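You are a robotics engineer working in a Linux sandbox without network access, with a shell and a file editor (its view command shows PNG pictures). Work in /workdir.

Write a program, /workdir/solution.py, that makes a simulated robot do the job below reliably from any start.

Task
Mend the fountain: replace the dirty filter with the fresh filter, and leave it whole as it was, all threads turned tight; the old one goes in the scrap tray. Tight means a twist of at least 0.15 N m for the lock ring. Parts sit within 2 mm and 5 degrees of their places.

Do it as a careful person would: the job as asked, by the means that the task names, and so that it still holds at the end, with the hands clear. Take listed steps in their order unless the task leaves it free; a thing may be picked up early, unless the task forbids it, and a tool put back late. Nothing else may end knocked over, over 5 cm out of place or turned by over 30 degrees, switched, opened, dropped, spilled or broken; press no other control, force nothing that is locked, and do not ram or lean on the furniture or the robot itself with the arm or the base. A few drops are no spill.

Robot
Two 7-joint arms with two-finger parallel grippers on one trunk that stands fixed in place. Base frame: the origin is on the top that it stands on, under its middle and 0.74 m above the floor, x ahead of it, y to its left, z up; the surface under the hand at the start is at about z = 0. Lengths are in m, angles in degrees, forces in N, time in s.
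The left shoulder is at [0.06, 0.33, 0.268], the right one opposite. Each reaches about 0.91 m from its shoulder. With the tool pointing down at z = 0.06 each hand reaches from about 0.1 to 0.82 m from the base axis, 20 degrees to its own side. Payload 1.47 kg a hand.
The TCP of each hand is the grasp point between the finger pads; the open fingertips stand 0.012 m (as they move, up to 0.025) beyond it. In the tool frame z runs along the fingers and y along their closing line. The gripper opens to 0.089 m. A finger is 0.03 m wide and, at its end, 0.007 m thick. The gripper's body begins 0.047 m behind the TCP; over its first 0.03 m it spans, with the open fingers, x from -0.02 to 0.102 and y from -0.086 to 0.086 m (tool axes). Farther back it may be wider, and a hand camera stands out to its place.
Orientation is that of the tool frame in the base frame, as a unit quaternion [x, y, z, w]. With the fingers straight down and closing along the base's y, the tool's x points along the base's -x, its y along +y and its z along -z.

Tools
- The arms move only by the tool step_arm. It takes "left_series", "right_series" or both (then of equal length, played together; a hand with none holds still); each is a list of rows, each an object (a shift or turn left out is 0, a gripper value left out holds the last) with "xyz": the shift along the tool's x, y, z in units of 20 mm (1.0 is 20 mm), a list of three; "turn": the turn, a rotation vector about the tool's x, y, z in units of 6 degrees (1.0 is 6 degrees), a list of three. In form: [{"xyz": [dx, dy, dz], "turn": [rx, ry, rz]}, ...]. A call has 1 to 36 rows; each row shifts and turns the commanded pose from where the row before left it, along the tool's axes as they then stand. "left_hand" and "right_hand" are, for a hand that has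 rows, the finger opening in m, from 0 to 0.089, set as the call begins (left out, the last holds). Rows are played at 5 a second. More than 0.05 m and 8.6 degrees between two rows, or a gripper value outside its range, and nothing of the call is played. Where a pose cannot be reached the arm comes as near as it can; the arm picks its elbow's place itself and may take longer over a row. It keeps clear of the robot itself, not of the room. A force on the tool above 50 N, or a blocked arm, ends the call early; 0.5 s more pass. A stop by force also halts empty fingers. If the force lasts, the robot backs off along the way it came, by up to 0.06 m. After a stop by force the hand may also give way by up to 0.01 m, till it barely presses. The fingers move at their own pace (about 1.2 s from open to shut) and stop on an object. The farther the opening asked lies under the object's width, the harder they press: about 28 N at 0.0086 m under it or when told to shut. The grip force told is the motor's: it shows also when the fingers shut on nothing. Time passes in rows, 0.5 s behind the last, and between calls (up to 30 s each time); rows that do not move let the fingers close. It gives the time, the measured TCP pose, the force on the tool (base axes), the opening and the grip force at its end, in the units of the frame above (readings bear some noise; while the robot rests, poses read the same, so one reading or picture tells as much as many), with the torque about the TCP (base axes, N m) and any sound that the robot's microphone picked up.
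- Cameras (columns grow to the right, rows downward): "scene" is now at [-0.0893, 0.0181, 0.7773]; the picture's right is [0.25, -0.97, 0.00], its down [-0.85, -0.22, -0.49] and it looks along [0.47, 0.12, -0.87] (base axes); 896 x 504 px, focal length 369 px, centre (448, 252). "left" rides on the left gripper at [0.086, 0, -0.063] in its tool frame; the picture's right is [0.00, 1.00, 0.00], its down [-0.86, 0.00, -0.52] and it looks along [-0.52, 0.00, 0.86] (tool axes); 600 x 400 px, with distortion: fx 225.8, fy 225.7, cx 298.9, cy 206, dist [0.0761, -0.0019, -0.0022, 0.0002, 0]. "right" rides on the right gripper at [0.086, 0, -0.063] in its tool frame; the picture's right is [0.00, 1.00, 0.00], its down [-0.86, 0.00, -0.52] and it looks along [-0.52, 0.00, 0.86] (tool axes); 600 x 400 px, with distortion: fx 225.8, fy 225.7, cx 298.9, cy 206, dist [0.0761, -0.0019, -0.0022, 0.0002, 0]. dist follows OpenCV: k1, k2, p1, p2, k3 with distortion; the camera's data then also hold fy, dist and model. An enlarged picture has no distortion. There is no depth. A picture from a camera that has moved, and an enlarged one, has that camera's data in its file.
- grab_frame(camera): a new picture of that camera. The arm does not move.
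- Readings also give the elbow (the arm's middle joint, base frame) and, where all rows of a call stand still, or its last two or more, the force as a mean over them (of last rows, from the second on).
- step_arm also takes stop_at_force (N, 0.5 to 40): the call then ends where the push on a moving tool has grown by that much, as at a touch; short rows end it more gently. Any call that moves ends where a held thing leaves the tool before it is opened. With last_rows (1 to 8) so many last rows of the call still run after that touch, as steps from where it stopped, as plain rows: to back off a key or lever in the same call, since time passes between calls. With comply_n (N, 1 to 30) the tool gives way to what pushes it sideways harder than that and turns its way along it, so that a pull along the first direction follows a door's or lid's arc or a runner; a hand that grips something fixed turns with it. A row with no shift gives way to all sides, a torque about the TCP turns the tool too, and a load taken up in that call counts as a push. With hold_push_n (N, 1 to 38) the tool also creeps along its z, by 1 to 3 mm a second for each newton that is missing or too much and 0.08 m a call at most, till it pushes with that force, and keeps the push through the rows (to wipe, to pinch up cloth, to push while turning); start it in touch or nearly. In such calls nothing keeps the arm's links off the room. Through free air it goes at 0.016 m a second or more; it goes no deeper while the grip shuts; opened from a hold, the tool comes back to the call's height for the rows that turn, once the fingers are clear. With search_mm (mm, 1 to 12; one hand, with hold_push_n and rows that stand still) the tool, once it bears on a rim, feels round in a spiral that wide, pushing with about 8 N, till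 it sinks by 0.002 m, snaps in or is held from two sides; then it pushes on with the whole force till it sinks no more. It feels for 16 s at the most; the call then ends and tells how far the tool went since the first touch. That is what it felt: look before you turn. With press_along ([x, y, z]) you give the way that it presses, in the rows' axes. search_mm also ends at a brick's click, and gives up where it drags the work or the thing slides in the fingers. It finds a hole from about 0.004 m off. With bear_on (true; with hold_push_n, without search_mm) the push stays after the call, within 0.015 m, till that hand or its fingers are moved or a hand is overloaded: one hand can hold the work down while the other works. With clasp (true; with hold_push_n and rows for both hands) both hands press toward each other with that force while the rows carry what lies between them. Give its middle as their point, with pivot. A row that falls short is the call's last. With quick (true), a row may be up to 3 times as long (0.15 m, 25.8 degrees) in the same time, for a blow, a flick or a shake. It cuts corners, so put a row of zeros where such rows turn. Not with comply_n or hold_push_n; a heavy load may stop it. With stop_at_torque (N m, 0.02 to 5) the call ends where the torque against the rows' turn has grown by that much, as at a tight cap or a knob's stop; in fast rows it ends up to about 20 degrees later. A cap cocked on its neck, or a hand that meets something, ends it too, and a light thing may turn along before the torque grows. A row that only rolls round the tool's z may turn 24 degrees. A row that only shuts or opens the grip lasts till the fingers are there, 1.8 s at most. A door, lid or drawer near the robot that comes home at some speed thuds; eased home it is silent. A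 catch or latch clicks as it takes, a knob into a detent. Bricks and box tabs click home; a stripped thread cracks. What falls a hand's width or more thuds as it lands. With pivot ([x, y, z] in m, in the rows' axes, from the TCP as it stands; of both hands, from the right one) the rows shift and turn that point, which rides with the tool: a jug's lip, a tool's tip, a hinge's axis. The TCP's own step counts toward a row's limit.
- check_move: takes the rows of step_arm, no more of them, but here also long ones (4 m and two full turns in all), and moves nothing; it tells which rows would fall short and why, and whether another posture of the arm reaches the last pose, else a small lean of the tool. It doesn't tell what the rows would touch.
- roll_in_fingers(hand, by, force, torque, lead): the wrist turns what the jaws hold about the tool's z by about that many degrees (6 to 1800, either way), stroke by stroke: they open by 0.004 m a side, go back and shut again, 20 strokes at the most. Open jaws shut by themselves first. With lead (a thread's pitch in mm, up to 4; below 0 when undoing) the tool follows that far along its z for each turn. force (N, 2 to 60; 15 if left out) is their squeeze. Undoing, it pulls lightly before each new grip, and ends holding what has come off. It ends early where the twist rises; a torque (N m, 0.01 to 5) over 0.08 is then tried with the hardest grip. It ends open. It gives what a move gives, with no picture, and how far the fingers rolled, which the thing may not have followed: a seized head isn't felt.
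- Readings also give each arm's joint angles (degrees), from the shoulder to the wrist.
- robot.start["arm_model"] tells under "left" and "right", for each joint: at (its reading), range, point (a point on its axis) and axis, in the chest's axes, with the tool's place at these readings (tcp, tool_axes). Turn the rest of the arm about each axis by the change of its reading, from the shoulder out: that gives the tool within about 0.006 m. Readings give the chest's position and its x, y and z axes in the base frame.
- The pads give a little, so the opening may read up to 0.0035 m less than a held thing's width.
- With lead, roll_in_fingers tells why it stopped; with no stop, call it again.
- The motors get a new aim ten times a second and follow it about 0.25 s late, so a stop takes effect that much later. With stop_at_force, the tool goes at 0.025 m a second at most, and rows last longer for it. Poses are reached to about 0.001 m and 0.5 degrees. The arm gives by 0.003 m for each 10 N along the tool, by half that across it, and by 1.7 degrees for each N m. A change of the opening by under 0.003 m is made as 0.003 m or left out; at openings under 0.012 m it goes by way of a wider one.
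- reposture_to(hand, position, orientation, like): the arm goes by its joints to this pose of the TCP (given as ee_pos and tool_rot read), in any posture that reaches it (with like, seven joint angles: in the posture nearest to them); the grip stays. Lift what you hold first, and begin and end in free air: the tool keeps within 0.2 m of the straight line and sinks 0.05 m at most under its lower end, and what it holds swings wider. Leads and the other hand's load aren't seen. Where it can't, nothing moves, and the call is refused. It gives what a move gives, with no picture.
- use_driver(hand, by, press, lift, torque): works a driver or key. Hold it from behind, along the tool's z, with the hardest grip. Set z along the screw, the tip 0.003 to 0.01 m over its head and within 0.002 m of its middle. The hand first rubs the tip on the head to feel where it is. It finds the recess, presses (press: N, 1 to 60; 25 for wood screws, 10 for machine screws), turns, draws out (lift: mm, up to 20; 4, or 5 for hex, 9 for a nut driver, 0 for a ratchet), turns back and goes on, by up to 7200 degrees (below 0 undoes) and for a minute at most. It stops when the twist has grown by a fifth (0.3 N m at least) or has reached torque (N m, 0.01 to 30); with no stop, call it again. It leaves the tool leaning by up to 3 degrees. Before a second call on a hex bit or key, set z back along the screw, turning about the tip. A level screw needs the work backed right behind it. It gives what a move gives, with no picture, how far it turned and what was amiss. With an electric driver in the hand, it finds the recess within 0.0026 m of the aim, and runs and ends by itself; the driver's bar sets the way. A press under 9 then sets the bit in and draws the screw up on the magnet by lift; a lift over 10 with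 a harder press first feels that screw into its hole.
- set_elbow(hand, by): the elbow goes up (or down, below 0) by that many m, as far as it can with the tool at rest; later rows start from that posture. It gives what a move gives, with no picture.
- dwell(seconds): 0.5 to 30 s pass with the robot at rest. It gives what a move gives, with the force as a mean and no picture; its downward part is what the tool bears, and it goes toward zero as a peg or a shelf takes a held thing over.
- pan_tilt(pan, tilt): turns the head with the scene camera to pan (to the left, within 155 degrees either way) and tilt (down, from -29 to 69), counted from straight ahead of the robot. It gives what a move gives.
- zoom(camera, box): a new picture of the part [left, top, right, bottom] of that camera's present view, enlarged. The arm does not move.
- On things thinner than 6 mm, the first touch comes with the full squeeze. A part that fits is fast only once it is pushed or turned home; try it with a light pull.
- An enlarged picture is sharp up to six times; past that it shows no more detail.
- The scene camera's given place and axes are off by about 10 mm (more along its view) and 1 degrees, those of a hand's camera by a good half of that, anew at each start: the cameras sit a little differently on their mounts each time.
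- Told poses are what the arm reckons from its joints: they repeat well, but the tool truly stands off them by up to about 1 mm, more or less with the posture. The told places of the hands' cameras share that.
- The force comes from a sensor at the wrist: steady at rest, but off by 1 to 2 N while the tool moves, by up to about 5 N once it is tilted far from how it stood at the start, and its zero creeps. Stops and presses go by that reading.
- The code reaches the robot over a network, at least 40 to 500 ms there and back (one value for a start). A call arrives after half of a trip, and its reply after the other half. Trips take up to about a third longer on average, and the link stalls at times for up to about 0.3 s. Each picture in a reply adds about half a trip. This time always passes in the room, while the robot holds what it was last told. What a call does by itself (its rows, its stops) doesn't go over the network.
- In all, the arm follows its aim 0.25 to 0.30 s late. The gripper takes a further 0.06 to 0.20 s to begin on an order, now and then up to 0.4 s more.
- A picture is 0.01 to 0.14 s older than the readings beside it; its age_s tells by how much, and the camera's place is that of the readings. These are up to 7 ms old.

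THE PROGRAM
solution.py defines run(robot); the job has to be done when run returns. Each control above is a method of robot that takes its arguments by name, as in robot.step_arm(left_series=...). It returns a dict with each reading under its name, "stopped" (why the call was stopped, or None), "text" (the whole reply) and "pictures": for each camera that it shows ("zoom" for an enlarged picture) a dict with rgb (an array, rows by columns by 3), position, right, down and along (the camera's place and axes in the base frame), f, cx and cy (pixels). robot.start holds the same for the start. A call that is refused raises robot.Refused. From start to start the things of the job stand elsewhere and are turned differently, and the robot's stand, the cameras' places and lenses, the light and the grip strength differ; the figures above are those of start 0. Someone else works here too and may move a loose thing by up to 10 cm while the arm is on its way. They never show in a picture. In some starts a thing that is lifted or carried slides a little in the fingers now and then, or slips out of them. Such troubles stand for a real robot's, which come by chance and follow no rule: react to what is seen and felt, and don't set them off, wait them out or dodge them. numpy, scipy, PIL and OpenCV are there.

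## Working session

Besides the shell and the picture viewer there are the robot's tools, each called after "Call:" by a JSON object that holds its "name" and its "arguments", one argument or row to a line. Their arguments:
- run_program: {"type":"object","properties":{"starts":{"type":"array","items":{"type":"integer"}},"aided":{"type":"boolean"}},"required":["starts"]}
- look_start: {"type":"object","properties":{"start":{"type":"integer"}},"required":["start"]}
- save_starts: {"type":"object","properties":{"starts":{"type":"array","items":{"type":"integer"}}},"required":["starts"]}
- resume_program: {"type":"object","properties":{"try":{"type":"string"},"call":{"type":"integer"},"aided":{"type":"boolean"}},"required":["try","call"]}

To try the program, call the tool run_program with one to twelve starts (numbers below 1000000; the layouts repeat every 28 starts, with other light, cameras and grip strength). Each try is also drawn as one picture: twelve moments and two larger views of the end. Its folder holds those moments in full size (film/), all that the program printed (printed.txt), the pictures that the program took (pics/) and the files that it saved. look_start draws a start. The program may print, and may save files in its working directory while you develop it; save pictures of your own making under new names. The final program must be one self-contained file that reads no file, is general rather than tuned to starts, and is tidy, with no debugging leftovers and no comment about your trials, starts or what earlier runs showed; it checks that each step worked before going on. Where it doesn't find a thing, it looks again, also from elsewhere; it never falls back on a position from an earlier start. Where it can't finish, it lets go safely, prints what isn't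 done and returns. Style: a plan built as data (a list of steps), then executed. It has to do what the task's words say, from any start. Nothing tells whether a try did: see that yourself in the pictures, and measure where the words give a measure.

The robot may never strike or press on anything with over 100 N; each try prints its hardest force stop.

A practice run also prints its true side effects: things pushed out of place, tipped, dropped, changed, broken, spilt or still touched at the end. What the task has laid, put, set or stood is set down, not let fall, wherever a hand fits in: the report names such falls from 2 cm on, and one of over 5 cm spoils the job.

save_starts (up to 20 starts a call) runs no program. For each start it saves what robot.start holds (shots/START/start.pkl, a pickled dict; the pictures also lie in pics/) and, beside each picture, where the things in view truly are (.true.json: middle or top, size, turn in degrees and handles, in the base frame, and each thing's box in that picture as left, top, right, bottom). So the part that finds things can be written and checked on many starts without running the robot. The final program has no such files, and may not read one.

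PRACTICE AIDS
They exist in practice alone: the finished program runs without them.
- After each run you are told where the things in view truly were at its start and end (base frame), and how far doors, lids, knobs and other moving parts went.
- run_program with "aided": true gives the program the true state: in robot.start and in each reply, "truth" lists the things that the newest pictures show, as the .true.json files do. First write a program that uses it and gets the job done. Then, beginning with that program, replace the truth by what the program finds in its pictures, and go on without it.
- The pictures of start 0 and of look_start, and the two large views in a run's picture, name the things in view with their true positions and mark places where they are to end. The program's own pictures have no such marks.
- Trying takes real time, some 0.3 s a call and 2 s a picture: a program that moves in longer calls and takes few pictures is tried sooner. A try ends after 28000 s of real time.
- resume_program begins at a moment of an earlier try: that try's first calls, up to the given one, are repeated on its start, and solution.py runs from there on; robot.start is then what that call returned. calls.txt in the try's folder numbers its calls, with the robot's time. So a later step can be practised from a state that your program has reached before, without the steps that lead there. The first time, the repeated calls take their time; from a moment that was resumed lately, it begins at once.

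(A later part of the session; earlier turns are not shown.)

```bash
cd /workdir && wc -l src/*.py && cat build.sh && cat src/a_base.py src/b_shapes.py src/c_things.py
```

```text
  125 src/a_base.py
  106 src/b_shapes.py
   81 src/c_things.py
  201 src/d_vision.py
   95 src/e_room.py
  208 src/f_arm.py
  184 src/g_watch.py
   71 src/h_choice.py
  297 src/i_job.py
 1368 total
#!/bin/bash
# ./build.sh dev|final
cd /workdir
if [ "$1" = final ]; then cat src/*.py | grep -v '#DEV$' > solution.py; else cat src/*.py dev/proxy.py > solution.py; fi
python3 -m py_compile solution.py && wc -l solution.py
"""Replace the filter of the flower fountain.

The parts are strung on the post of the basin. They are taken off from the top down and
parked on the table, the filters are swapped, and the parts go back in reverse order.
Lengths are in m, angles in degrees, and poses are 4 x 4 matrices in the base frame.
"""
from contextlib import suppress
from copy import copy
from dataclasses import dataclass, replace
from itertools import chain, islice, product, repeat
from operator import itemgetter
from typing import Callable, NamedTuple

import cv2
import numpy as np
from scipy import ndimage
from scipy.optimize import least_squares
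from scipy.spatial.transform import Rotation

first_of = itemgetter(0)


class Trouble(Exception):
    """A step did not work out."""


# ---------------------------------------------------------------- geometry

def shift(x=0.0, y=0.0, z=0.0):
    pose = np.eye(4)
    pose[:3, 3] = x, y, z
    return pose


def turn(x=0.0, y=0.0, z=0.0):
    """The turn by a rotation vector."""
    pose = np.eye(4)
    pose[:3, :3] = cv2.Rodrigues(np.radians([x, y, z]))[0]
    return pose


def inverse(pose):
    return np.linalg.inv(pose)


def carry(pose, points):
    return np.asarray(points) @ pose[:3, :3].T + pose[:3, 3]


def turn_of(pose):
    return Rotation.from_matrix(pose[:3, :3]).as_rotvec(degrees=True)


def nudged(pose, change):
    """The pose after a shift (mm) and a turn in its own axes."""
    return pose @ shift(*np.asarray(change[:3]) / 1000) @ turn(*change[3:])


def length(vectors):
    return np.linalg.norm(vectors, axis=-1)


def unit(vectors):
    return vectors / np.maximum(length(vectors), 1e-12)[..., None]


def wrap(angle, period=360):
    return (angle + period / 2) % period - period / 2


def bearing(vectors):
    return np.degrees(np.arctan2(vectors[..., 1], vectors[..., 0]))


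def around(radius, angles, z=0.0):
    angles = np.radians(angles)
    return np.stack(np.broadcast_arrays(radius * np.cos(angles), radius * np.sin(angles), z), -1)


def swing(start, end):
    """The shortest turn that takes one direction to another."""
    axis = np.cross(start, end)
    return turn(*unit(axis) * np.degrees(np.arctan2(length(axis), np.dot(start, end))))


def tilt_of(pose):
    return np.degrees(np.arccos(np.clip(pose[2, 2], -1, 1)))


def yaw_of(poses):
    return np.degrees(np.arctan2(poses[..., 1, 0] - poses[..., 0, 1], poses[..., 0, 0] + poses[..., 1, 1]))


def upright(pose):
    return shift(*pose[:3, 3]) @ turn(z=yaw_of(pose))


def apart(first, second):
    """The level distance between poses."""
    return length((first - second)[..., :2, 3])


def pointing(heading, lean=0.0):
    """The tool pointing down with its camera looking along the heading, leaning to the camera's side."""
    return turn(z=heading) @ turn(y=180 - lean)


def heading_of(tools):
    return yaw_of(tools @ turn(y=180))


def about(point, change):
    """The same turn, but about a point."""
    return shift(*point) @ change @ shift(*-point)


def strides(poses, pace, degrees=7.0):
    """Poses at most a pace apart along straight ways through the given ones, without the first."""
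    path = []
    for start, end in zip(poses, poses[1:]):
        change = inverse(start) @ end
        way, twist = change[:3, 3], turn_of(change)
        count = int(max(length(way) / pace, length(twist) / degrees)) + 1
        path += [start @ shift(*way * share) @ turn(*twist * share) for share in np.arange(1, count + 1) / count]
    return path


# ---------------------------------------------------------------- shapes
# A shape has edges (points with their directions), faces (points on its upper side),
# and tells which points it hides from an eye.

def line(start, end, step=0.0015):
    count = max(2, int(length(end - start) / step))
    return start + np.outer((np.arange(count) + 0.5) / count, end - start), np.tile(unit(end - start), (count, 1))


def circle(radius, z):
    angles = np.linspace(0, 360, int(500 * radius ** 0.55), endpoint=False)
    return around(radius, angles, z), around(1, angles + 90)


def through_slab(start, way, low, high):
    way = np.where(np.abs(way) < 1e-9, 1e-9, way)
    first, second = (low - start) / way, (high - start) / way
    return np.minimum(first, second), np.maximum(first, second)


def through_circle(start, way, radius):
    square = (way[:, :2] ** 2).sum(1) + 1e-12
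    middle = -(start[:, :2] * way[:, :2]).sum(1) / square
    half = np.sqrt((middle ** 2 - ((start[:, :2] ** 2).sum(1) - radius ** 2) / square).clip(0))
    return middle - half, middle + half


class Drum:
    """An upright cylinder or tube in mm. Shown names its visible edges; "back" is the top's far half."""

    def __init__(self, radius, foot, top, shown="foot top side bore", bore=0.0):
        self.radius, self.foot, self.top, self.bore = np.array([radius, foot, top, bore]) / 1000
        self.has_sides = "side" in shown
        circles = {"foot": (self.radius, self.foot), "top": (self.radius, self.top),
                   "back": (self.radius, self.top), "bore": (self.bore, self.top), "exit": (self.bore, self.foot)}
        self.circles = {name: circle(*circles[name]) for name in shown.split() if name in circles}
        self.faces = circle((self.radius + self.bore) / 2 * (top > foot), self.top)[0][::3]

    def edges(self, eye):
        for name, (points, ways) in self.circles.items():
            kept = (np.cross(ways, eye - points)[:, 2] > 0) | (name != "back")
            yield points[kept], ways[kept]
        if self.has_sides and length(eye[:2]) > 1.2 * self.radius:
            spread = np.degrees(np.arccos(self.radius / length(eye[:2])))
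            for angle in bearing(eye) + np.array([spread, -spread]):
                yield line(*around(self.radius, angle, np.array([self.foot, self.top])))

    def hides(self, points, eye, skin=0.0003):
        if self.top == self.foot:
            return np.zeros(len(points), bool)
        way = eye - points
        walls = through_circle(points, way, self.radius - skin)
        ends = through_slab(points[:, 2], way[:, 2], self.foot + skin, self.top - skin)
        enter, leave = np.maximum(walls[0], ends[0]).clip(0), np.minimum(walls[1], ends[1])
        hole = through_circle(points, way, self.bore + skin if self.bore else 0.0)
        return (enter < leave) & ~((hole[0] <= enter) & (leave <= hole[1]))


class Block:
    """A box between two corners in mm, which shows the top edges along its x."""

    def __init__(self, first, second):
        self.first, self.second = np.array([first, second]) / 1000
        self.faces = np.zeros((0, 3))

    def edges(self, eye):
        (left, near, _), (right, far, top) = self.first, self.second
        return [line(np.array([left, y, top]), np.array([right, y, top]), step=0.004) for y in (near, far)]

    def hides(self, points, eye):
        enter, leave = through_slab(points, unit(eye - points), self.first, self.second)
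        return enter.max(1).clip(0.001) < leave.min(1)


class Group:
    """Shapes that stand together in a frame."""

    def __init__(self, shapes, frame=np.eye(4)):
        self.shapes, self.frame, self.unframe = shapes, frame, inverse(frame)
        self.faces = carry(frame, np.concatenate([shape.faces for shape in shapes]))

    def edges(self, eye):
        eye = carry(self.unframe, eye)
        for shape in self.shapes:
            for points, ways in shape.edges(eye):
                yield carry(self.frame, points), ways @ self.frame[:3, :3].T

    def hides(self, points, eye):
        points, eye = carry(self.unframe, points), carry(self.unframe, eye)
        return np.any([shape.hides(points, eye) for shape in self.shapes], 0)


def wreath(shape, count, out=0.0, squeeze=1.0):
    """Copies of a shape round the axis, so many mm out, narrowed by the squeeze."""
    frame = shift(x=out / 1000) @ np.diag([1, squeeze, 1, 1])
    return Group([Group([shape], turn(z=360 * index / count) @ frame) for index in range(count)])


def fingers(opening):
    """The fingers in the tool frame."""
    inner = 500 * opening
    tip = np.sqrt(55 ** 2 - (inner - 9) ** 2) - 30.5
    return wreath(Group([Block((-16, inner - 1, -60), (16, inner + thickness, tip - back))
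                         for thickness, back in ((8, -1), (18, 14), (45, 40))]), 2)


# ---------------------------------------------------------------- the things of the job

# Ranges of log(red / green), of log(green / blue) and of green.
YELLOW = ((-0.1, 0.5), (0.8, 9.0), (50, 999))
PINK = ((0.12, 0.8), (-0.6, -0.03), (40, 999))
GREEN = ((-2.0, -0.2), (0.2, 3.0), (25, 999))
OLIVE = ((-0.05, 0.24), (0.2, 0.9), (25, 220))
WHITE = ((-0.14, 0.12), (-0.14, 0.14), (105, 999))
GREY = ((-0.25, 0.1), (-0.3, 0.08), (20, 190))
DARK = ((-0.25, 0.1), (-0.3, 0.08), (15, 125))
PALE = ((-0.7, 0.1), (-0.4, 0.1), (60, 999))
WOOD = ((0.13, 0.58), (0.0, 0.55), (20, 190))
CLAY = ((0.62, 2.0), (0.1, 1.5), (15, 190))


@dataclass(frozen=True, eq=False)
class Thing:
    """A thing with its origin in the middle of its foot."""
    name: str
    shape: Group
    colour: tuple
    radius: float
    height: float
    patch: float            # radius of the disc that its colour fills
    period: int = 0         # the turn after which it looks the same; 0 if it is round
    seat: float = 0.0       # height of its foot in the fountain
    width: float = 0.0      # of the hub that it is held by
    hold: float = 0.0       # height at which the pads hold it
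    lean: float = 0.0       # of the tool, so that the post passes behind the hand
    flats: range = range(0, 360, 15)    # the headings at which the pads lie well on the hub

    def grip(self, angle):
        """The tool's pose in the thing's frame."""
        return shift(z=self.hold) @ pointing(angle, self.lean) @ shift(x=-0.0002 * self.lean, z=-0.018)

    def grips(self):
        return np.array([self.grip(angle) for angle in self.flats])


CAP = Thing("nozzle cap", Group([
    Drum(12, 0, 10, "foot back side"), Drum(10.3, 10, 13, "back"), Drum(1.75, 16.2, 16.2, "top"),
]), YELLOW, radius=0.012, height=0.016, patch=0.012, seat=0.152, width=0.024, hold=0.010)
PETALS = Thing("petal ring", Group([
    Drum(12.8, 0, 14, "top side bore", bore=6.4), wreath(Drum(15.6, 0, 1.7, "foot back"), 6, out=27, squeeze=0.66),
]), PINK, radius=0.043, height=0.014, patch=0.034, period=60, seat=0.137, width=0.026, hold=0.012)
STEM = Thing("flower stem", Group([
    Drum(10.7, 0, 30, bore=6.4), wreath(Drum(15, 10.2, 12, "foot back"), 2, out=26, squeeze=0.575),
]), GREEN, radius=0.042, height=0.030, patch=0.016, period=180, seat=0.107, width=0.021, hold=0.023,
    flats=range(0, 360, 36))
RING = Thing("lock ring", Group([
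    Drum(16.6, 3, 14, bore=9), Drum(12, 0, 3, "exit", bore=9),
]), GREY, radius=0.017, height=0.014, patch=0.017, seat=0.093, width=0.0335, hold=0.010)
DISH = Thing("drinking dish", Group([
    Drum(88, 5.6, 12.1, "foot back", bore=85), Drum(86, 5.6, 8.1, "", bore=9.5), Drum(19.7, 8.1, 23, bore=9.5),
    wreath(Drum(2.7, 8.1, 8.1, "top"), 12, out=66),
]), WHITE, radius=0.088, height=0.023, patch=0.088, period=30, seat=0.070, width=0.040, hold=0.019, lean=30,
    flats=range(15, 360, 30))
FRESH_FILTER = Thing("fresh filter", Group([
    Drum(55, 0, 9, "foot top bore", bore=51.5), Drum(52, 0, 7, "", bore=9), Drum(17, 7, 22, bore=9),
    wreath(Block((19, -1.5, 7), (50, 1.5, 9)), 6),
]), WHITE, radius=0.055, height=0.022, patch=0.055, period=60, seat=0.052, width=0.034, hold=0.019, lean=30,
    flats=range(15, 360, 30))
DIRTY_FILTER = replace(FRESH_FILTER, name="dirty filter", colour=OLIVE)
POST = Group([Drum(7.7, 52, 90, "side"), Drum(8.5, 90, 100, ""), Drum(6, 100, 158, "side back"),
              Drum(4.8, 158, 160, "top")])
BASIN = Thing("fountain", Group([
    Drum(86.2, 20, 74.5, "back bore", bore=80), Drum(82, 52, 59, "bore", bore=56.5), POST,
]), PALE, radius=0.088, height=0.075, patch=0.088, period=60)
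TRAY = Thing("scrap tray", Group([
    Drum(80, 0, 4, "", bore=50), wreath(Block((-72, 82, 0), (72, 85, 22)), 4),
]), DARK, radius=0.11, height=0.022, patch=0.09, period=90)

STACK = [DIRTY_FILTER, DISH, RING, STEM, PETALS, CAP]
POST_TIP = 0.160
BASIN_FOOT = 0.06
DISH_FLOOR = 0.078
TRAY_FLOOR = 0.004
PITCH = 2                               # of the lock ring's thread, in mm
PROUD = {RING: 0.006, CAP: 0.001}       # how far above their seats these rest until they are fastened
```

```bash
cd /workdir && cat src/d_vision.py src/e_room.py
```

```text
# ---------------------------------------------------------------- seeing

# How far a fit may stray from its guess: shifts in mm and turns, in the base axes.
FREE = (10, 10, 10, 8, 8, 20)
LYING = (10, 10, 1, 0.5, 0.5, 20)
STRUNG = (0.7, 0.7, 3, 2, 2, 20)
CENTRED = (1, 1, 0.01, 0.01, 0.01, 0.01)
HELD = (0.5, 0.5, 0.5, 0.7, 0.7, 2)
SLID = (2, 2, 2, 4, 4, 4)


def told_pose(picture):
    pose = np.eye(4)
    pose[:3] = np.transpose([picture[key] for key in ("right", "down", "along", "position")])
    return pose


def lens_of(picture):
    matrix = np.array([[picture["f"], 0, picture["cx"]], [0, picture["f"], picture["cy"]], [0, 0, 1]])
    return matrix, np.array(picture.get("dist", np.zeros(5)), float)


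class View:
    """An undistorted picture with its camera's pose, its edges, and the shapes that block it."""

    def __init__(self, picture, camera, blockers):
        self.focal, self.centre = picture["f"], np.array([picture["cx"], picture["cy"]])
        self.told, self.camera, self.blockers = told_pose(picture), camera, blockers
        self.rgb = cv2.GaussianBlur(cv2.undistort(picture["rgb"], *lens_of(picture)).astype(np.float32), (0, 0), 1.0)
        slope = (cv2.Scharr(self.rgb, -1, 1, 0) + 1j * cv2.Scharr(self.rgb, -1, 0, 1)) / 32
        self.power, self.grain = (np.abs(slope) ** 2).sum(2), (slope ** 2).sum(2)
        self.noise = max(6 * np.median(self.power), 4.0)

    @property
    def pose(self):
        return self.told @ self.camera.error

    @property
    def eye(self):
        return self.pose[:3, 3]

    def behind(self, shape, pose):
        view = copy(self)
        view.blockers = self.blockers + [Group([shape], pose)]
        return view

    def past_load(self):
        arm = self.camera.arm
        return self.behind(arm.load.shape, arm.load_pose) if arm and arm.load else self

    def project(self, points):
        local = (points - self.eye) @ self.pose[:3, :3]
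        return self.centre + self.focal * local[..., :2] / local[..., 2:].clip(1e-3)

    def shows(self, points):
        pixels = self.project(points)
        seen = ((pixels > 3) & (pixels < np.array(self.rgb.shape[1::-1]) - 4)).all(1)
        for blocker in self.blockers:
            seen &= ~blocker.hides(points, self.eye)
        return seen

    def mask(self, colour):
        red, green, blue = np.moveaxis(self.rgb + 4, 2, 0)
        measures = np.log(red / green), np.log(green / blue), green
        return np.all([(low < value) & (value < high) for value, (low, high) in zip(measures, colour)], 0)

    def bare_table(self):
        """The pixels in wide, plain stretches of wood."""
        wood = ndimage.binary_erosion(ndimage.binary_closing(self.mask(WOOD)), iterations=2)
        wood &= ~ndimage.maximum_filter(ndimage.binary_opening(self.mask(CLAY), iterations=2), 15)
        stretch = ndimage.label(ndimage.binary_erosion(wood & (self.power < (0.065 * self.rgb[..., 1]) ** 2)))[0]
        wide = (stretch > 0) & (np.bincount(stretch.ravel())[stretch] > 1000)
        return wood & ndimage.binary_closing(wide, iterations=5)

    def edges(self, shape, pose):
        """The points and directions of a shape's visible edges."""
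        points, ways = map(np.concatenate, zip(*Group([shape], pose).edges(self.eye)))
        seen = self.behind(shape, pose).shows(points)
        return points[seen], ways[seen]

    def across(self, points, ways):
        """The pixels of edge points, and the directions across their edges."""
        pixels = self.project(points)
        return pixels, unit(self.project(points + 1e-4 * ways) - pixels)[..., ::-1] * (1, -1)

    def match(self, pixels, normals, width):
        """How far the picture's nearest edge lies from each pixel, and how clear it is."""
        steps = np.linspace(-2.5, 2.5, 21) * width
        grain = sample(self.grain, pixels[:, None] + steps[:, None] * normals[:, None])
        strength = (grain * (normals @ (1, -1j))[:, None] ** 2).real.clip(0)
        weight = (strength if width < 2 else np.sqrt(strength * self.noise)) * np.exp(-0.5 * (steps / width) ** 2)
        peak = weight.max(1)
        return weight ** 2 @ steps / ((weight ** 2).sum(1) + 1e-9), peak / (peak + self.noise)

    def refine(self, shape, pose, slack, widths=(0.002, 0.001, 0.0005, 0.0003)):
        """Pull a shape's edges onto the picture's. Gives the share of them that match, and the pose."""
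        moved = np.zeros(6)
        stiffness = np.array([*np.array(slack[:3]) / 1000, *np.radians(slack[3:])]) ** -2.0
        for width in widths:
            points, ways = self.edges(shape, pose)
            if len(points) < 20:
                return 0.0, pose
            reach = max(1.2, width * self.focal / length(points.mean(0) - self.eye))
            for _ in range(5):
                pixels, normals = self.across(points, ways)
                gap, trust = self.match(pixels, normals, reach)
                by_shift = ((self.project(points + 1e-5 * np.eye(3)[:, None]) - pixels) * normals).sum(2).T / 1e-5
                slope = np.hstack([by_shift, np.cross(points - pose[:3, 3], by_shift)])
                weighted = slope.T * trust / (reach ** 2 + 2 * gap ** 2) / 10
                step = np.linalg.solve(weighted @ slope + np.diag(stiffness), weighted @ gap - moved * stiffness)
                change = shift(*step[:3]) @ about(pose[:3, 3], turn(*np.degrees(step[3:])))
                moved, pose, points, ways = moved + step, change @ pose, carry(change, points), ways @ change[:3, :3].T
        grain = sample(self.grain, pixels) * (normals @ (1, -1j)) ** 2
        return float(np.mean(trust * (np.abs(gap) < reach) * (np.abs(np.angle(grain)) < 0.6))), pose

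    def fit(self, shape, guesses, offsets, slack, step=0.002):
        """The best fit of a shape, from each of the guesses shifted by each of the offsets."""
        blur = max(0.8, 0.5 * step * self.focal / length(guesses[0][:3, 3] - self.eye))
        field = ndimage.gaussian_filter(self.grain / (self.power + self.noise), blur)
        rough = []
        for guess in guesses:
            points, ways = self.edges(shape, guess)
            if len(points) >= 20:
                stride = len(points) // 150 + 1
                pixels, normals = self.across(points[::stride] + offsets[:, None], ways[::stride])
                scores = (sample(field, pixels) * (normals @ (1, -1j)) ** 2).real.mean(1)
                rough.append((scores.max(), shift(*offsets[scores.argmax()]) @ guess))
        fits = [self.refine(shape, pose, slack) for _, pose in sorted(rough, key=first_of)[-3:]]
        return max(fits, key=first_of, default=(0.0, guesses[0]))

    def has_colour(self, thing, pose):
        points = carry(pose, thing.shape.faces)
        pixels = self.project(points[self.behind(thing.shape, pose).shows(points)])
        return len(pixels) < 4 or sample(self.mask(thing.colour) * 1.0, pixels).mean() > 0.5

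    def patches(self, thing, z):
        """Places at a height where the thing's colour fills a patch of its size, the likeliest first."""
        cells = ground(0.004, z)
        mask = sample(self.mask(thing.colour) * 1.0, self.project(cells))
        inner, outer = thing.patch / 0.004, 1.2 * thing.patch / 0.004 + 3
        out = length(np.moveaxis(np.indices((2 * int(outer) + 1,) * 2), 0, 2) - int(outer))
        disc, border = out <= inner, (out > 1.1 * inner + 1) & (out <= outer)
        score = cv2.filter2D(mask, -1, disc / disc.sum() - border / border.sum())
        while score.max() > 0.35:
            spot = cells[np.unravel_index(score.argmax(), score.shape)]
            if self.shows(spot + circle(thing.radius, 0)[0]).mean() > 0.85:
                yield spot
            score[length(cells - spot) < thing.patch + 0.02] = 0


def sample(image, pixels):
    return ndimage.map_coordinates(image, [pixels[..., 1], pixels[..., 0]], order=1)


def ground(step, z=0.0):
    """A grid of points over all that the arms can reach."""
    x, y = np.mgrid[-0.3:0.85:step, -0.95:0.95:step]
    return np.stack([x, y, np.full_like(x, z)], -1)


def spread(reach, step=0.002, axes=np.eye(3)[:2]):
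    """Offsets that fill a disc in the plane of two axes."""
    marks = step * np.arange(-round(reach / step), round(reach / step) + 1)
    return np.array([pair for pair in product(marks, marks) if np.hypot(*pair) <= reach + step / 2]) @ axes


def spins(thing, pose):
    """The pose at all the turns about its axis that look different."""
    return [pose @ turn(z=angle) for angle in range(0, thing.period or 1, 5 if thing.radius > 0.05 else 10)]


class Camera:
    def __init__(self, rig, name, arm=None):
        picture = rig.robot.start["pictures"][name]
        self.rig, self.name, self.arm = rig, name, arm
        self.lens, self.size = lens_of(picture), np.array(picture["rgb"].shape[1::-1])
        self.mount = inverse(self.carrier) @ told_pose(picture)
        self.error = np.eye(4)

    @property
    def carrier(self):
        return self.arm.pose if self.arm else np.eye(4)

    def view(self, picture):
        blockers = [Group([fingers(self.arm.opening)], self.arm.pose)] if self.arm else []
        return View(picture, self, blockers)

    def wide(self):
        return self.view(self.rig.call("grab_frame", camera=self.name)["pictures"][self.name])

    def close_up(self, points):
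        """An enlarged view that takes in the points."""
        local = carry(inverse(self.carrier @ self.mount @ self.error), points)
        rays = (local / local[:, 2:].clip(0.01)).clip((-1.5, -1.5, 1), (1.5, 1.5, 1))
        pixels = cv2.projectPoints(rays, np.zeros(3), np.zeros(3), *self.lens)[0][:, 0].clip(0, self.size)
        half = self.size / 2 * np.clip((np.ptp(pixels, axis=0) / self.size).max(), 1 / 6, 1)
        middle = ((pixels.min(0) + pixels.max(0)) / 2).clip(half, self.size - half)
        box = np.concatenate([middle - half, middle + half]).round().tolist()
        return self.view(self.rig.call("zoom", camera=self.name, box=box)["pictures"]["zoom"])


# ---------------------------------------------------------------- the room

SHOULDER = np.array([0.06, 0.33, 0.268])
ROBOT_PILLARS = [(0.0, 0.0, 0.055, 0.8), (0.06, 0.33, 0.06, 0.45), (0.06, -0.33, 0.06, 0.45)]
TALLEST = 0.28
LEVEL = 0.02


class Place(NamedTuple):
    """A pose for a thing, which may be turned by multiples of the period, or freely if that is 0."""
    pose: np.ndarray
    period: int = 0
    cost: float = 0.0


class Room:
    """Where the things of the job are, and how high everything else on the table may reach."""

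    def __init__(self):
        self.table = 0.0
        self.poses = {}
        self.stack = {thing: shift(z=thing.seat) for thing in STACK}
        self.turns = {}         # how the part on each seat was turned before it was taken off
        self.cells = ground(0.01)
        self.heights = np.full(self.cells.shape[:2], TALLEST)
        self.distances = None

    def pose_of(self, thing):
        return self.poses[BASIN] @ self.stack[thing] if thing in self.stack else self.poses.get(thing)

    def fountain(self, things=None):
        """The shape of the parts that are on the post, in the basin's frame."""
        base = POST if DISH in self.stack else BASIN.shape
        return Group([base] + [Group([thing.shape], seat) for thing, seat in self.stack.items()
                               if things is None or thing in things])

    def carve(self, view):
        """Nothing stands where a view sees through to the bare table."""
        bare = view.bare_table() * 1.0
        for z in np.arange(0, TALLEST, LEVEL):
            clear = sample(bare, view.project(self.cells + (0, 0, self.table + z))) > 0.9
            self.heights[clear] = self.heights[clear].clip(max=z)
        self.distances = None

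    def explain(self, thing):
        """Take a thing that has been found out of the unknown heights."""
        self.heights[length(self.cells[..., :2] - self.poses[thing][:2, 3]) < thing.radius + 0.035] = 0
        self.distances = None

    def pillars(self):
        """The known things as upright cylinders: x, y, radius and top."""
        for thing in [*self.poses, *self.stack] if BASIN in self.poses else []:
            x, y, top = carry(self.pose_of(thing), (0, 0, thing.height))
            yield thing, (x, y, thing.radius, top)
            if thing is BASIN:
                yield thing, (x, y, 0.012, self.table + POST_TIP)

    def gaps(self, points, ignored=()):
        """How far points are from all that stands on the table."""
        if self.distances is None:
            free = np.arange(0.0, 0.5, LEVEL) > np.where(self.heights > 0, self.heights + 0.001, -1)[..., None]
            self.distances = ndimage.distance_transform_edt(free, sampling=(0.01, 0.01, LEVEL))
        index = (points - self.cells[0, 0] - (0, 0, self.table)) / (0.01, 0.01, LEVEL)
        gaps = ndimage.map_coordinates(self.distances, np.moveaxis(index, -1, 0), order=1, mode="nearest")
        for x, y, radius, top in ROBOT_PILLARS + [pillar for thing, pillar in self.pillars() if thing not in ignored]:
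            beside, above = length(points[..., :2] - (x, y)) - radius, points[..., 2] - top
            gaps = np.minimum(gaps, np.where((beside > 0) & (above > 0), np.hypot(beside, above),
                                             np.maximum(beside, above)))
        return gaps

    def under(self, pose):
        """The things that a pose lies in or over."""
        return [thing for thing, (x, y, radius, _) in self.pillars() if length(pose[:2, 3] - (x, y)) < radius]

    def spots(self, thing, kept=()):
        """Free places on the table for a thing, away from those kept for the dish."""
        poses = np.array([shift(x, y, self.table) for x, y, _ in self.cells[::3, ::3].reshape(-1, 3)])
        gaps = [self.gaps(poses[:, :3, 3], [thing])] + [apart(poses, pose) - DISH.radius for pose in kept]
        costs = 3 * apart(poses, self.poses[BASIN]) + crowding(np.min(gaps, 0) - thing.radius - 0.01, 0.06)
        costs += sum(crowding(apart(poses, shift(x, y)) - 0.12, 0.16) for x, y, *_ in ROBOT_PILLARS)
        return [Place(poses[index], 0, costs[index]) for index in np.argsort(costs)[:150]]

    def seat(self, thing):
        pose = self.poses[BASIN] @ shift(z=thing.seat) @ turn(z=self.turns.get(thing.seat, 0.0))
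        return [Place(pose, thing.period)]

    def in_tray(self):
        return [Place(self.poses[TRAY] @ shift(z=TRAY_FLOOR))]


def crowding(gaps, wish):
    """A cost that grows as gaps get narrower than wished."""
    return np.where(gaps > 0, 3 * (1 - gaps / wish).clip(0) ** 2, np.inf)
```

```bash
cd /workdir && cat src/f_arm.py
```

```text
# ---------------------------------------------------------------- the arms

WIDE_OPEN = 0.089
SHUT_TIP = 0.025
WRIST = 0.247


class Rig:
    """The robot with its newest readings and all that it has heard."""

    def __init__(self, robot):
        self.robot, self.readings, self.heard = robot, dict(robot.start), ""

    def call(self, control, **arguments):
        try:
            reply = getattr(self.robot, control)(**arguments)
        except self.robot.Refused as refusal:
            raise Trouble(f"the robot refused {control}: {refusal}") from refusal
        self.readings.update(reply)
        self.heard += str(reply.get("heard") or "")
        return reply


class Arm:
    def __init__(self, rig, room, name, side):
        self.rig, self.room, self.name, self.side = rig, room, name, side
        self.shoulder = SHOULDER * (1, side, 1)
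        self.aim = self.pose
        self.camera = Camera(rig, name, self)
        self.load = None        # the thing in the fingers
        self.grip = None        # the tool's pose in that thing's frame
        self.way_back = []
        self.other = None

    def read(self, reading):
        return np.array(self.rig.readings[f"{self.name}_{reading}"])

    @property
    def pose(self):
        pose = shift(*self.read("ee_pos"))
        pose[:3, :3] = Rotation.from_quat(self.read("tool_rot")).as_matrix()
        return pose

    @property
    def opening(self):
        return float(self.read("width"))

    @property
    def load_pose(self):
        return self.pose @ inverse(self.grip)

    def wrists(self, tools):
        return tools[..., :3, 3] - WRIST * tools[..., :3, 2] - self.shoulder

    def winds(self, tools):
        """About how far the last joint is turned."""
        return wrap(heading_of(tools) - bearing(self.wrists(tools)) - 180)

    def strain(self, tools):
        """A cost that grows as the arm gets stretched, folded, wound up or close to the other arm's base."""
        wrists = self.wrists(tools)
        out = length(wrists[..., :2])
        stretch = np.abs(np.hypot(out - 0.076, wrists[..., 2]) - 0.39) / 0.25
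        wind = np.abs(self.winds(tools)) / 165
        nearest = np.min([apart(tools @ shift(*point), shift(*self.other.shoulder))
                          for point in ((0, 0, 0), (0, 0, -WRIST), (0.09, 0, -0.07))], 0)
        cost = 2 * stretch ** 6 + 2 * wind ** 6 + 0.2 * wind ** 2 + crowding(nearest - 0.13, 0.13)
        return np.where((stretch < 1) & (wind < 1) & (out > 0.14), cost, np.inf)

    def balls(self, tools, opening):
        """The centres and radii of balls that make up the hand and its load."""
        half = opening / 2
        balls = [(0, 0, -0.115, 0.05), (0, 0, -0.18, 0.055), (0, 0, -WRIST, 0.06),
                 (0.05, 0, -0.085, 0.03), (0.092, 0, -0.075, 0.028)]
        for side in (1, -1):
            balls += [(0, side * half, 0.012, 0.016), (0, side * (half + 0.012), -0.02, 0.02),
                      (0, side * (half + 0.02), -0.06, 0.026)]
        if self.load:
            balls += [(*point, 0.006) for point in carry(inverse(self.grip), self.load.shape.faces * (1, 1, 0))]
        balls = np.array(balls)
        return np.einsum("...ij,nj->...ni", tools[..., :3, :3], balls[:, :3]) + tools[..., None, :3, 3], balls[:, 3]

    def clearance(self, tools, opening, ignored=()):
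        centres, radii = self.balls(tools, opening)
        return (self.room.gaps(centres, ignored) - radii).min(-1)

    def room_from_other(self, tools, opening, other_tool):
        centres, radii = self.balls(tools, opening)
        other_centres, other_radii = self.other.balls(other_tool, self.other.opening)
        return (length(centres[..., None, :] - other_centres) - radii[:, None] - other_radii).min((-1, -2))

    def arc(self, goal, height, out):
        """A way round the shoulder, above a height and within a distance, that keeps the last joint in its range."""
        def polar(tool, wind):
            place = tool[:3, 3] - self.shoulder
            heading = bearing(self.wrists(tool)) + 180 + wind + wrap(self.winds(tool) - wind)
            lean = turn_of(turn(z=-heading) @ tool @ turn(y=180))
            return np.array([length(place[:2]), bearing(place), tool[2, 3], heading, *lean])

        first, last = polar(self.aim, self.side * self.read("joint angles")[6]), polar(goal, 0.0)
        count = int(max(abs(last[1] - first[1]) / 20, abs(last[3] - first[3]) / 45)) + 2
        return [shift(*self.shoulder[:2]) @ shift(*around(min(radius, out), angle, max(z, height)))
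                @ turn(z=heading) @ turn(*lean) @ turn(y=180)
                for radius, angle, z, heading, *lean in np.linspace(first, last, count)] + [goal]

    def routes(self, goal, opening):
        """Free ways to a pose: the best that swings wide, and the best that draws the hand in."""
        for out in (0.9, 0.36):
            routes = []
            for height in (0.0, 0.13, 0.17, 0.21, 0.25, 0.30, 0.35):
                route = self.arc(goal, height, out)
                tools = np.array([self.aim] + strides([self.aim] + route, 0.015))
                gaps = np.minimum(self.clearance(tools, opening), self.room_from_other(tools, opening, self.other.pose))
                allowance = max(0.0, 0.02 - min(gaps[0], gaps[-1]))
                routes.append((height + crowding(gaps.min() + allowance, 0.03), route))
            cost, route = min(routes, key=first_of)
            if cost < np.inf:
                yield route

    def rows(self, poses):
        changes = [inverse(start) @ end for start, end in zip([self.aim] + poses, poses)]
        return {f"{self.name}_series": [{"xyz": (change[:3, 3] / 0.02).tolist(),
                                         "turn": (turn_of(change) / 6).tolist()} for change in changes]}

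    def can_follow(self, poses):
        text = self.rig.call("check_move", **self.rows(poses))["text"]
        if "every row is in reach" not in text: LOG("  check", self.name, poses[-1][:3, 3], round(heading_of(poses[-1])), len(poses), text[:260])  #DEV
        return "every row is in reach" in text

    def call(self, control, **arguments):
        """Run a control that moves the arm, and notice when the load is gone."""
        reply = self.rig.call(control, **arguments)
        self.aim = self.pose
        if self.load and self.opening < self.load.width - 0.006:
            lost, self.load = self.load, None
            raise Trouble(f"the {lost.name} slipped out of the fingers")
        return reply

    def play(self, path, opening=None, **options):
        """Follow a path of short strides. Tells whether a touch stopped it."""
        if opening is not None:
            options[f"{self.name}_hand"] = opening
        for first in range(0, len(path), 36):
            part = path[first:first + 36]
            reply = self.call("step_arm", **self.rows(part), **options)
            if reply["stopped"] or "out of reach" in reply["text"]:
                return True
            if "hold_push_n" not in options:
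                self.aim = part[-1]
        return False

    def move(self, poses, opening=None, pace=0.028):
        """Go through poses in free air."""
        if self.play(strides([self.aim] + poses, pace), opening) or length((self.pose - self.aim)[:3, 3]) > 0.012:
            self.aim = self.pose
            raise Trouble(f"the {self.name} arm did not get through")
        off = inverse(self.aim) @ self.pose
        self.aim = nudged(self.aim, [*500 * off[:3, 3], *turn_of(off) / 2])

    def travel(self, goal, opening=None, then=()):
        """Go to a pose by a free way, if one leads there and on through further poses. Tells whether it did."""
        if opening is None and np.allclose(self.aim, goal, atol=0.01):
            return True
        for route in self.routes(goal, self.opening if opening is None else opening):
            if self.can_follow(route + list(then)):
                self.way_back = route[::-1] + [self.aim]
                self.move(route, opening)
                return True
        return False

    def settle(self, goal):
        """Go to a nearby pose as exactly as the arm can."""
        for _ in range(3):
            self.move([goal], pace=0.008)
            if apart(self.pose, goal) < 0.0007:
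                return

    def feel(self, goal, beyond=0.0, force=4.0):
        """Go straight to a pose, slowly at the end, and so much farther. Tells whether it touched something."""
        way = (goal - self.aim)[:3, 3]
        near, end = shift(*-min(0.004, length(way)) * unit(way)) @ goal, shift(*beyond * unit(way)) @ goal
        return self.play(strides([self.aim, near], 0.005, 2.0) + strides([near, end], 0.0012), stop_at_force=force)

    def set_fingers(self, opening):
        self.play([self.aim], opening)

    def back_off(self, rise):
        """Go straight up, also where leaving a touch ends the first call."""
        goal = shift(z=rise) @ self.aim
        if self.play(strides([self.aim, goal], 0.006)):
            self.move([goal], pace=0.006)
        self.aim = self.pose

    def lookout(self, angle, out=0.36):
        """A pose high beside the shoulder from which the camera looks down on the table."""
        return shift(*self.shoulder + around(out, self.side * angle, 0.13)) @ pointing(self.side * angle + 180, -25)

    def stand_by(self):
        """Get out of the other arm's way, and turn the shoulder right away from a fountain that stands next to it."""
        cramped = BASIN in self.room.poses and apart(self.room.poses[BASIN], shift(*self.shoulder)) < 0.185
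        goal = self.lookout(130, 0.55) if cramped else self.lookout(50)
        while not self.travel(goal):
            if not self.way_back or not self.can_follow(self.way_back[:3]):
                raise Trouble(f"the {self.name} arm finds no way to the side")
            self.move(self.way_back[:3])
            del self.way_back[:3]
```

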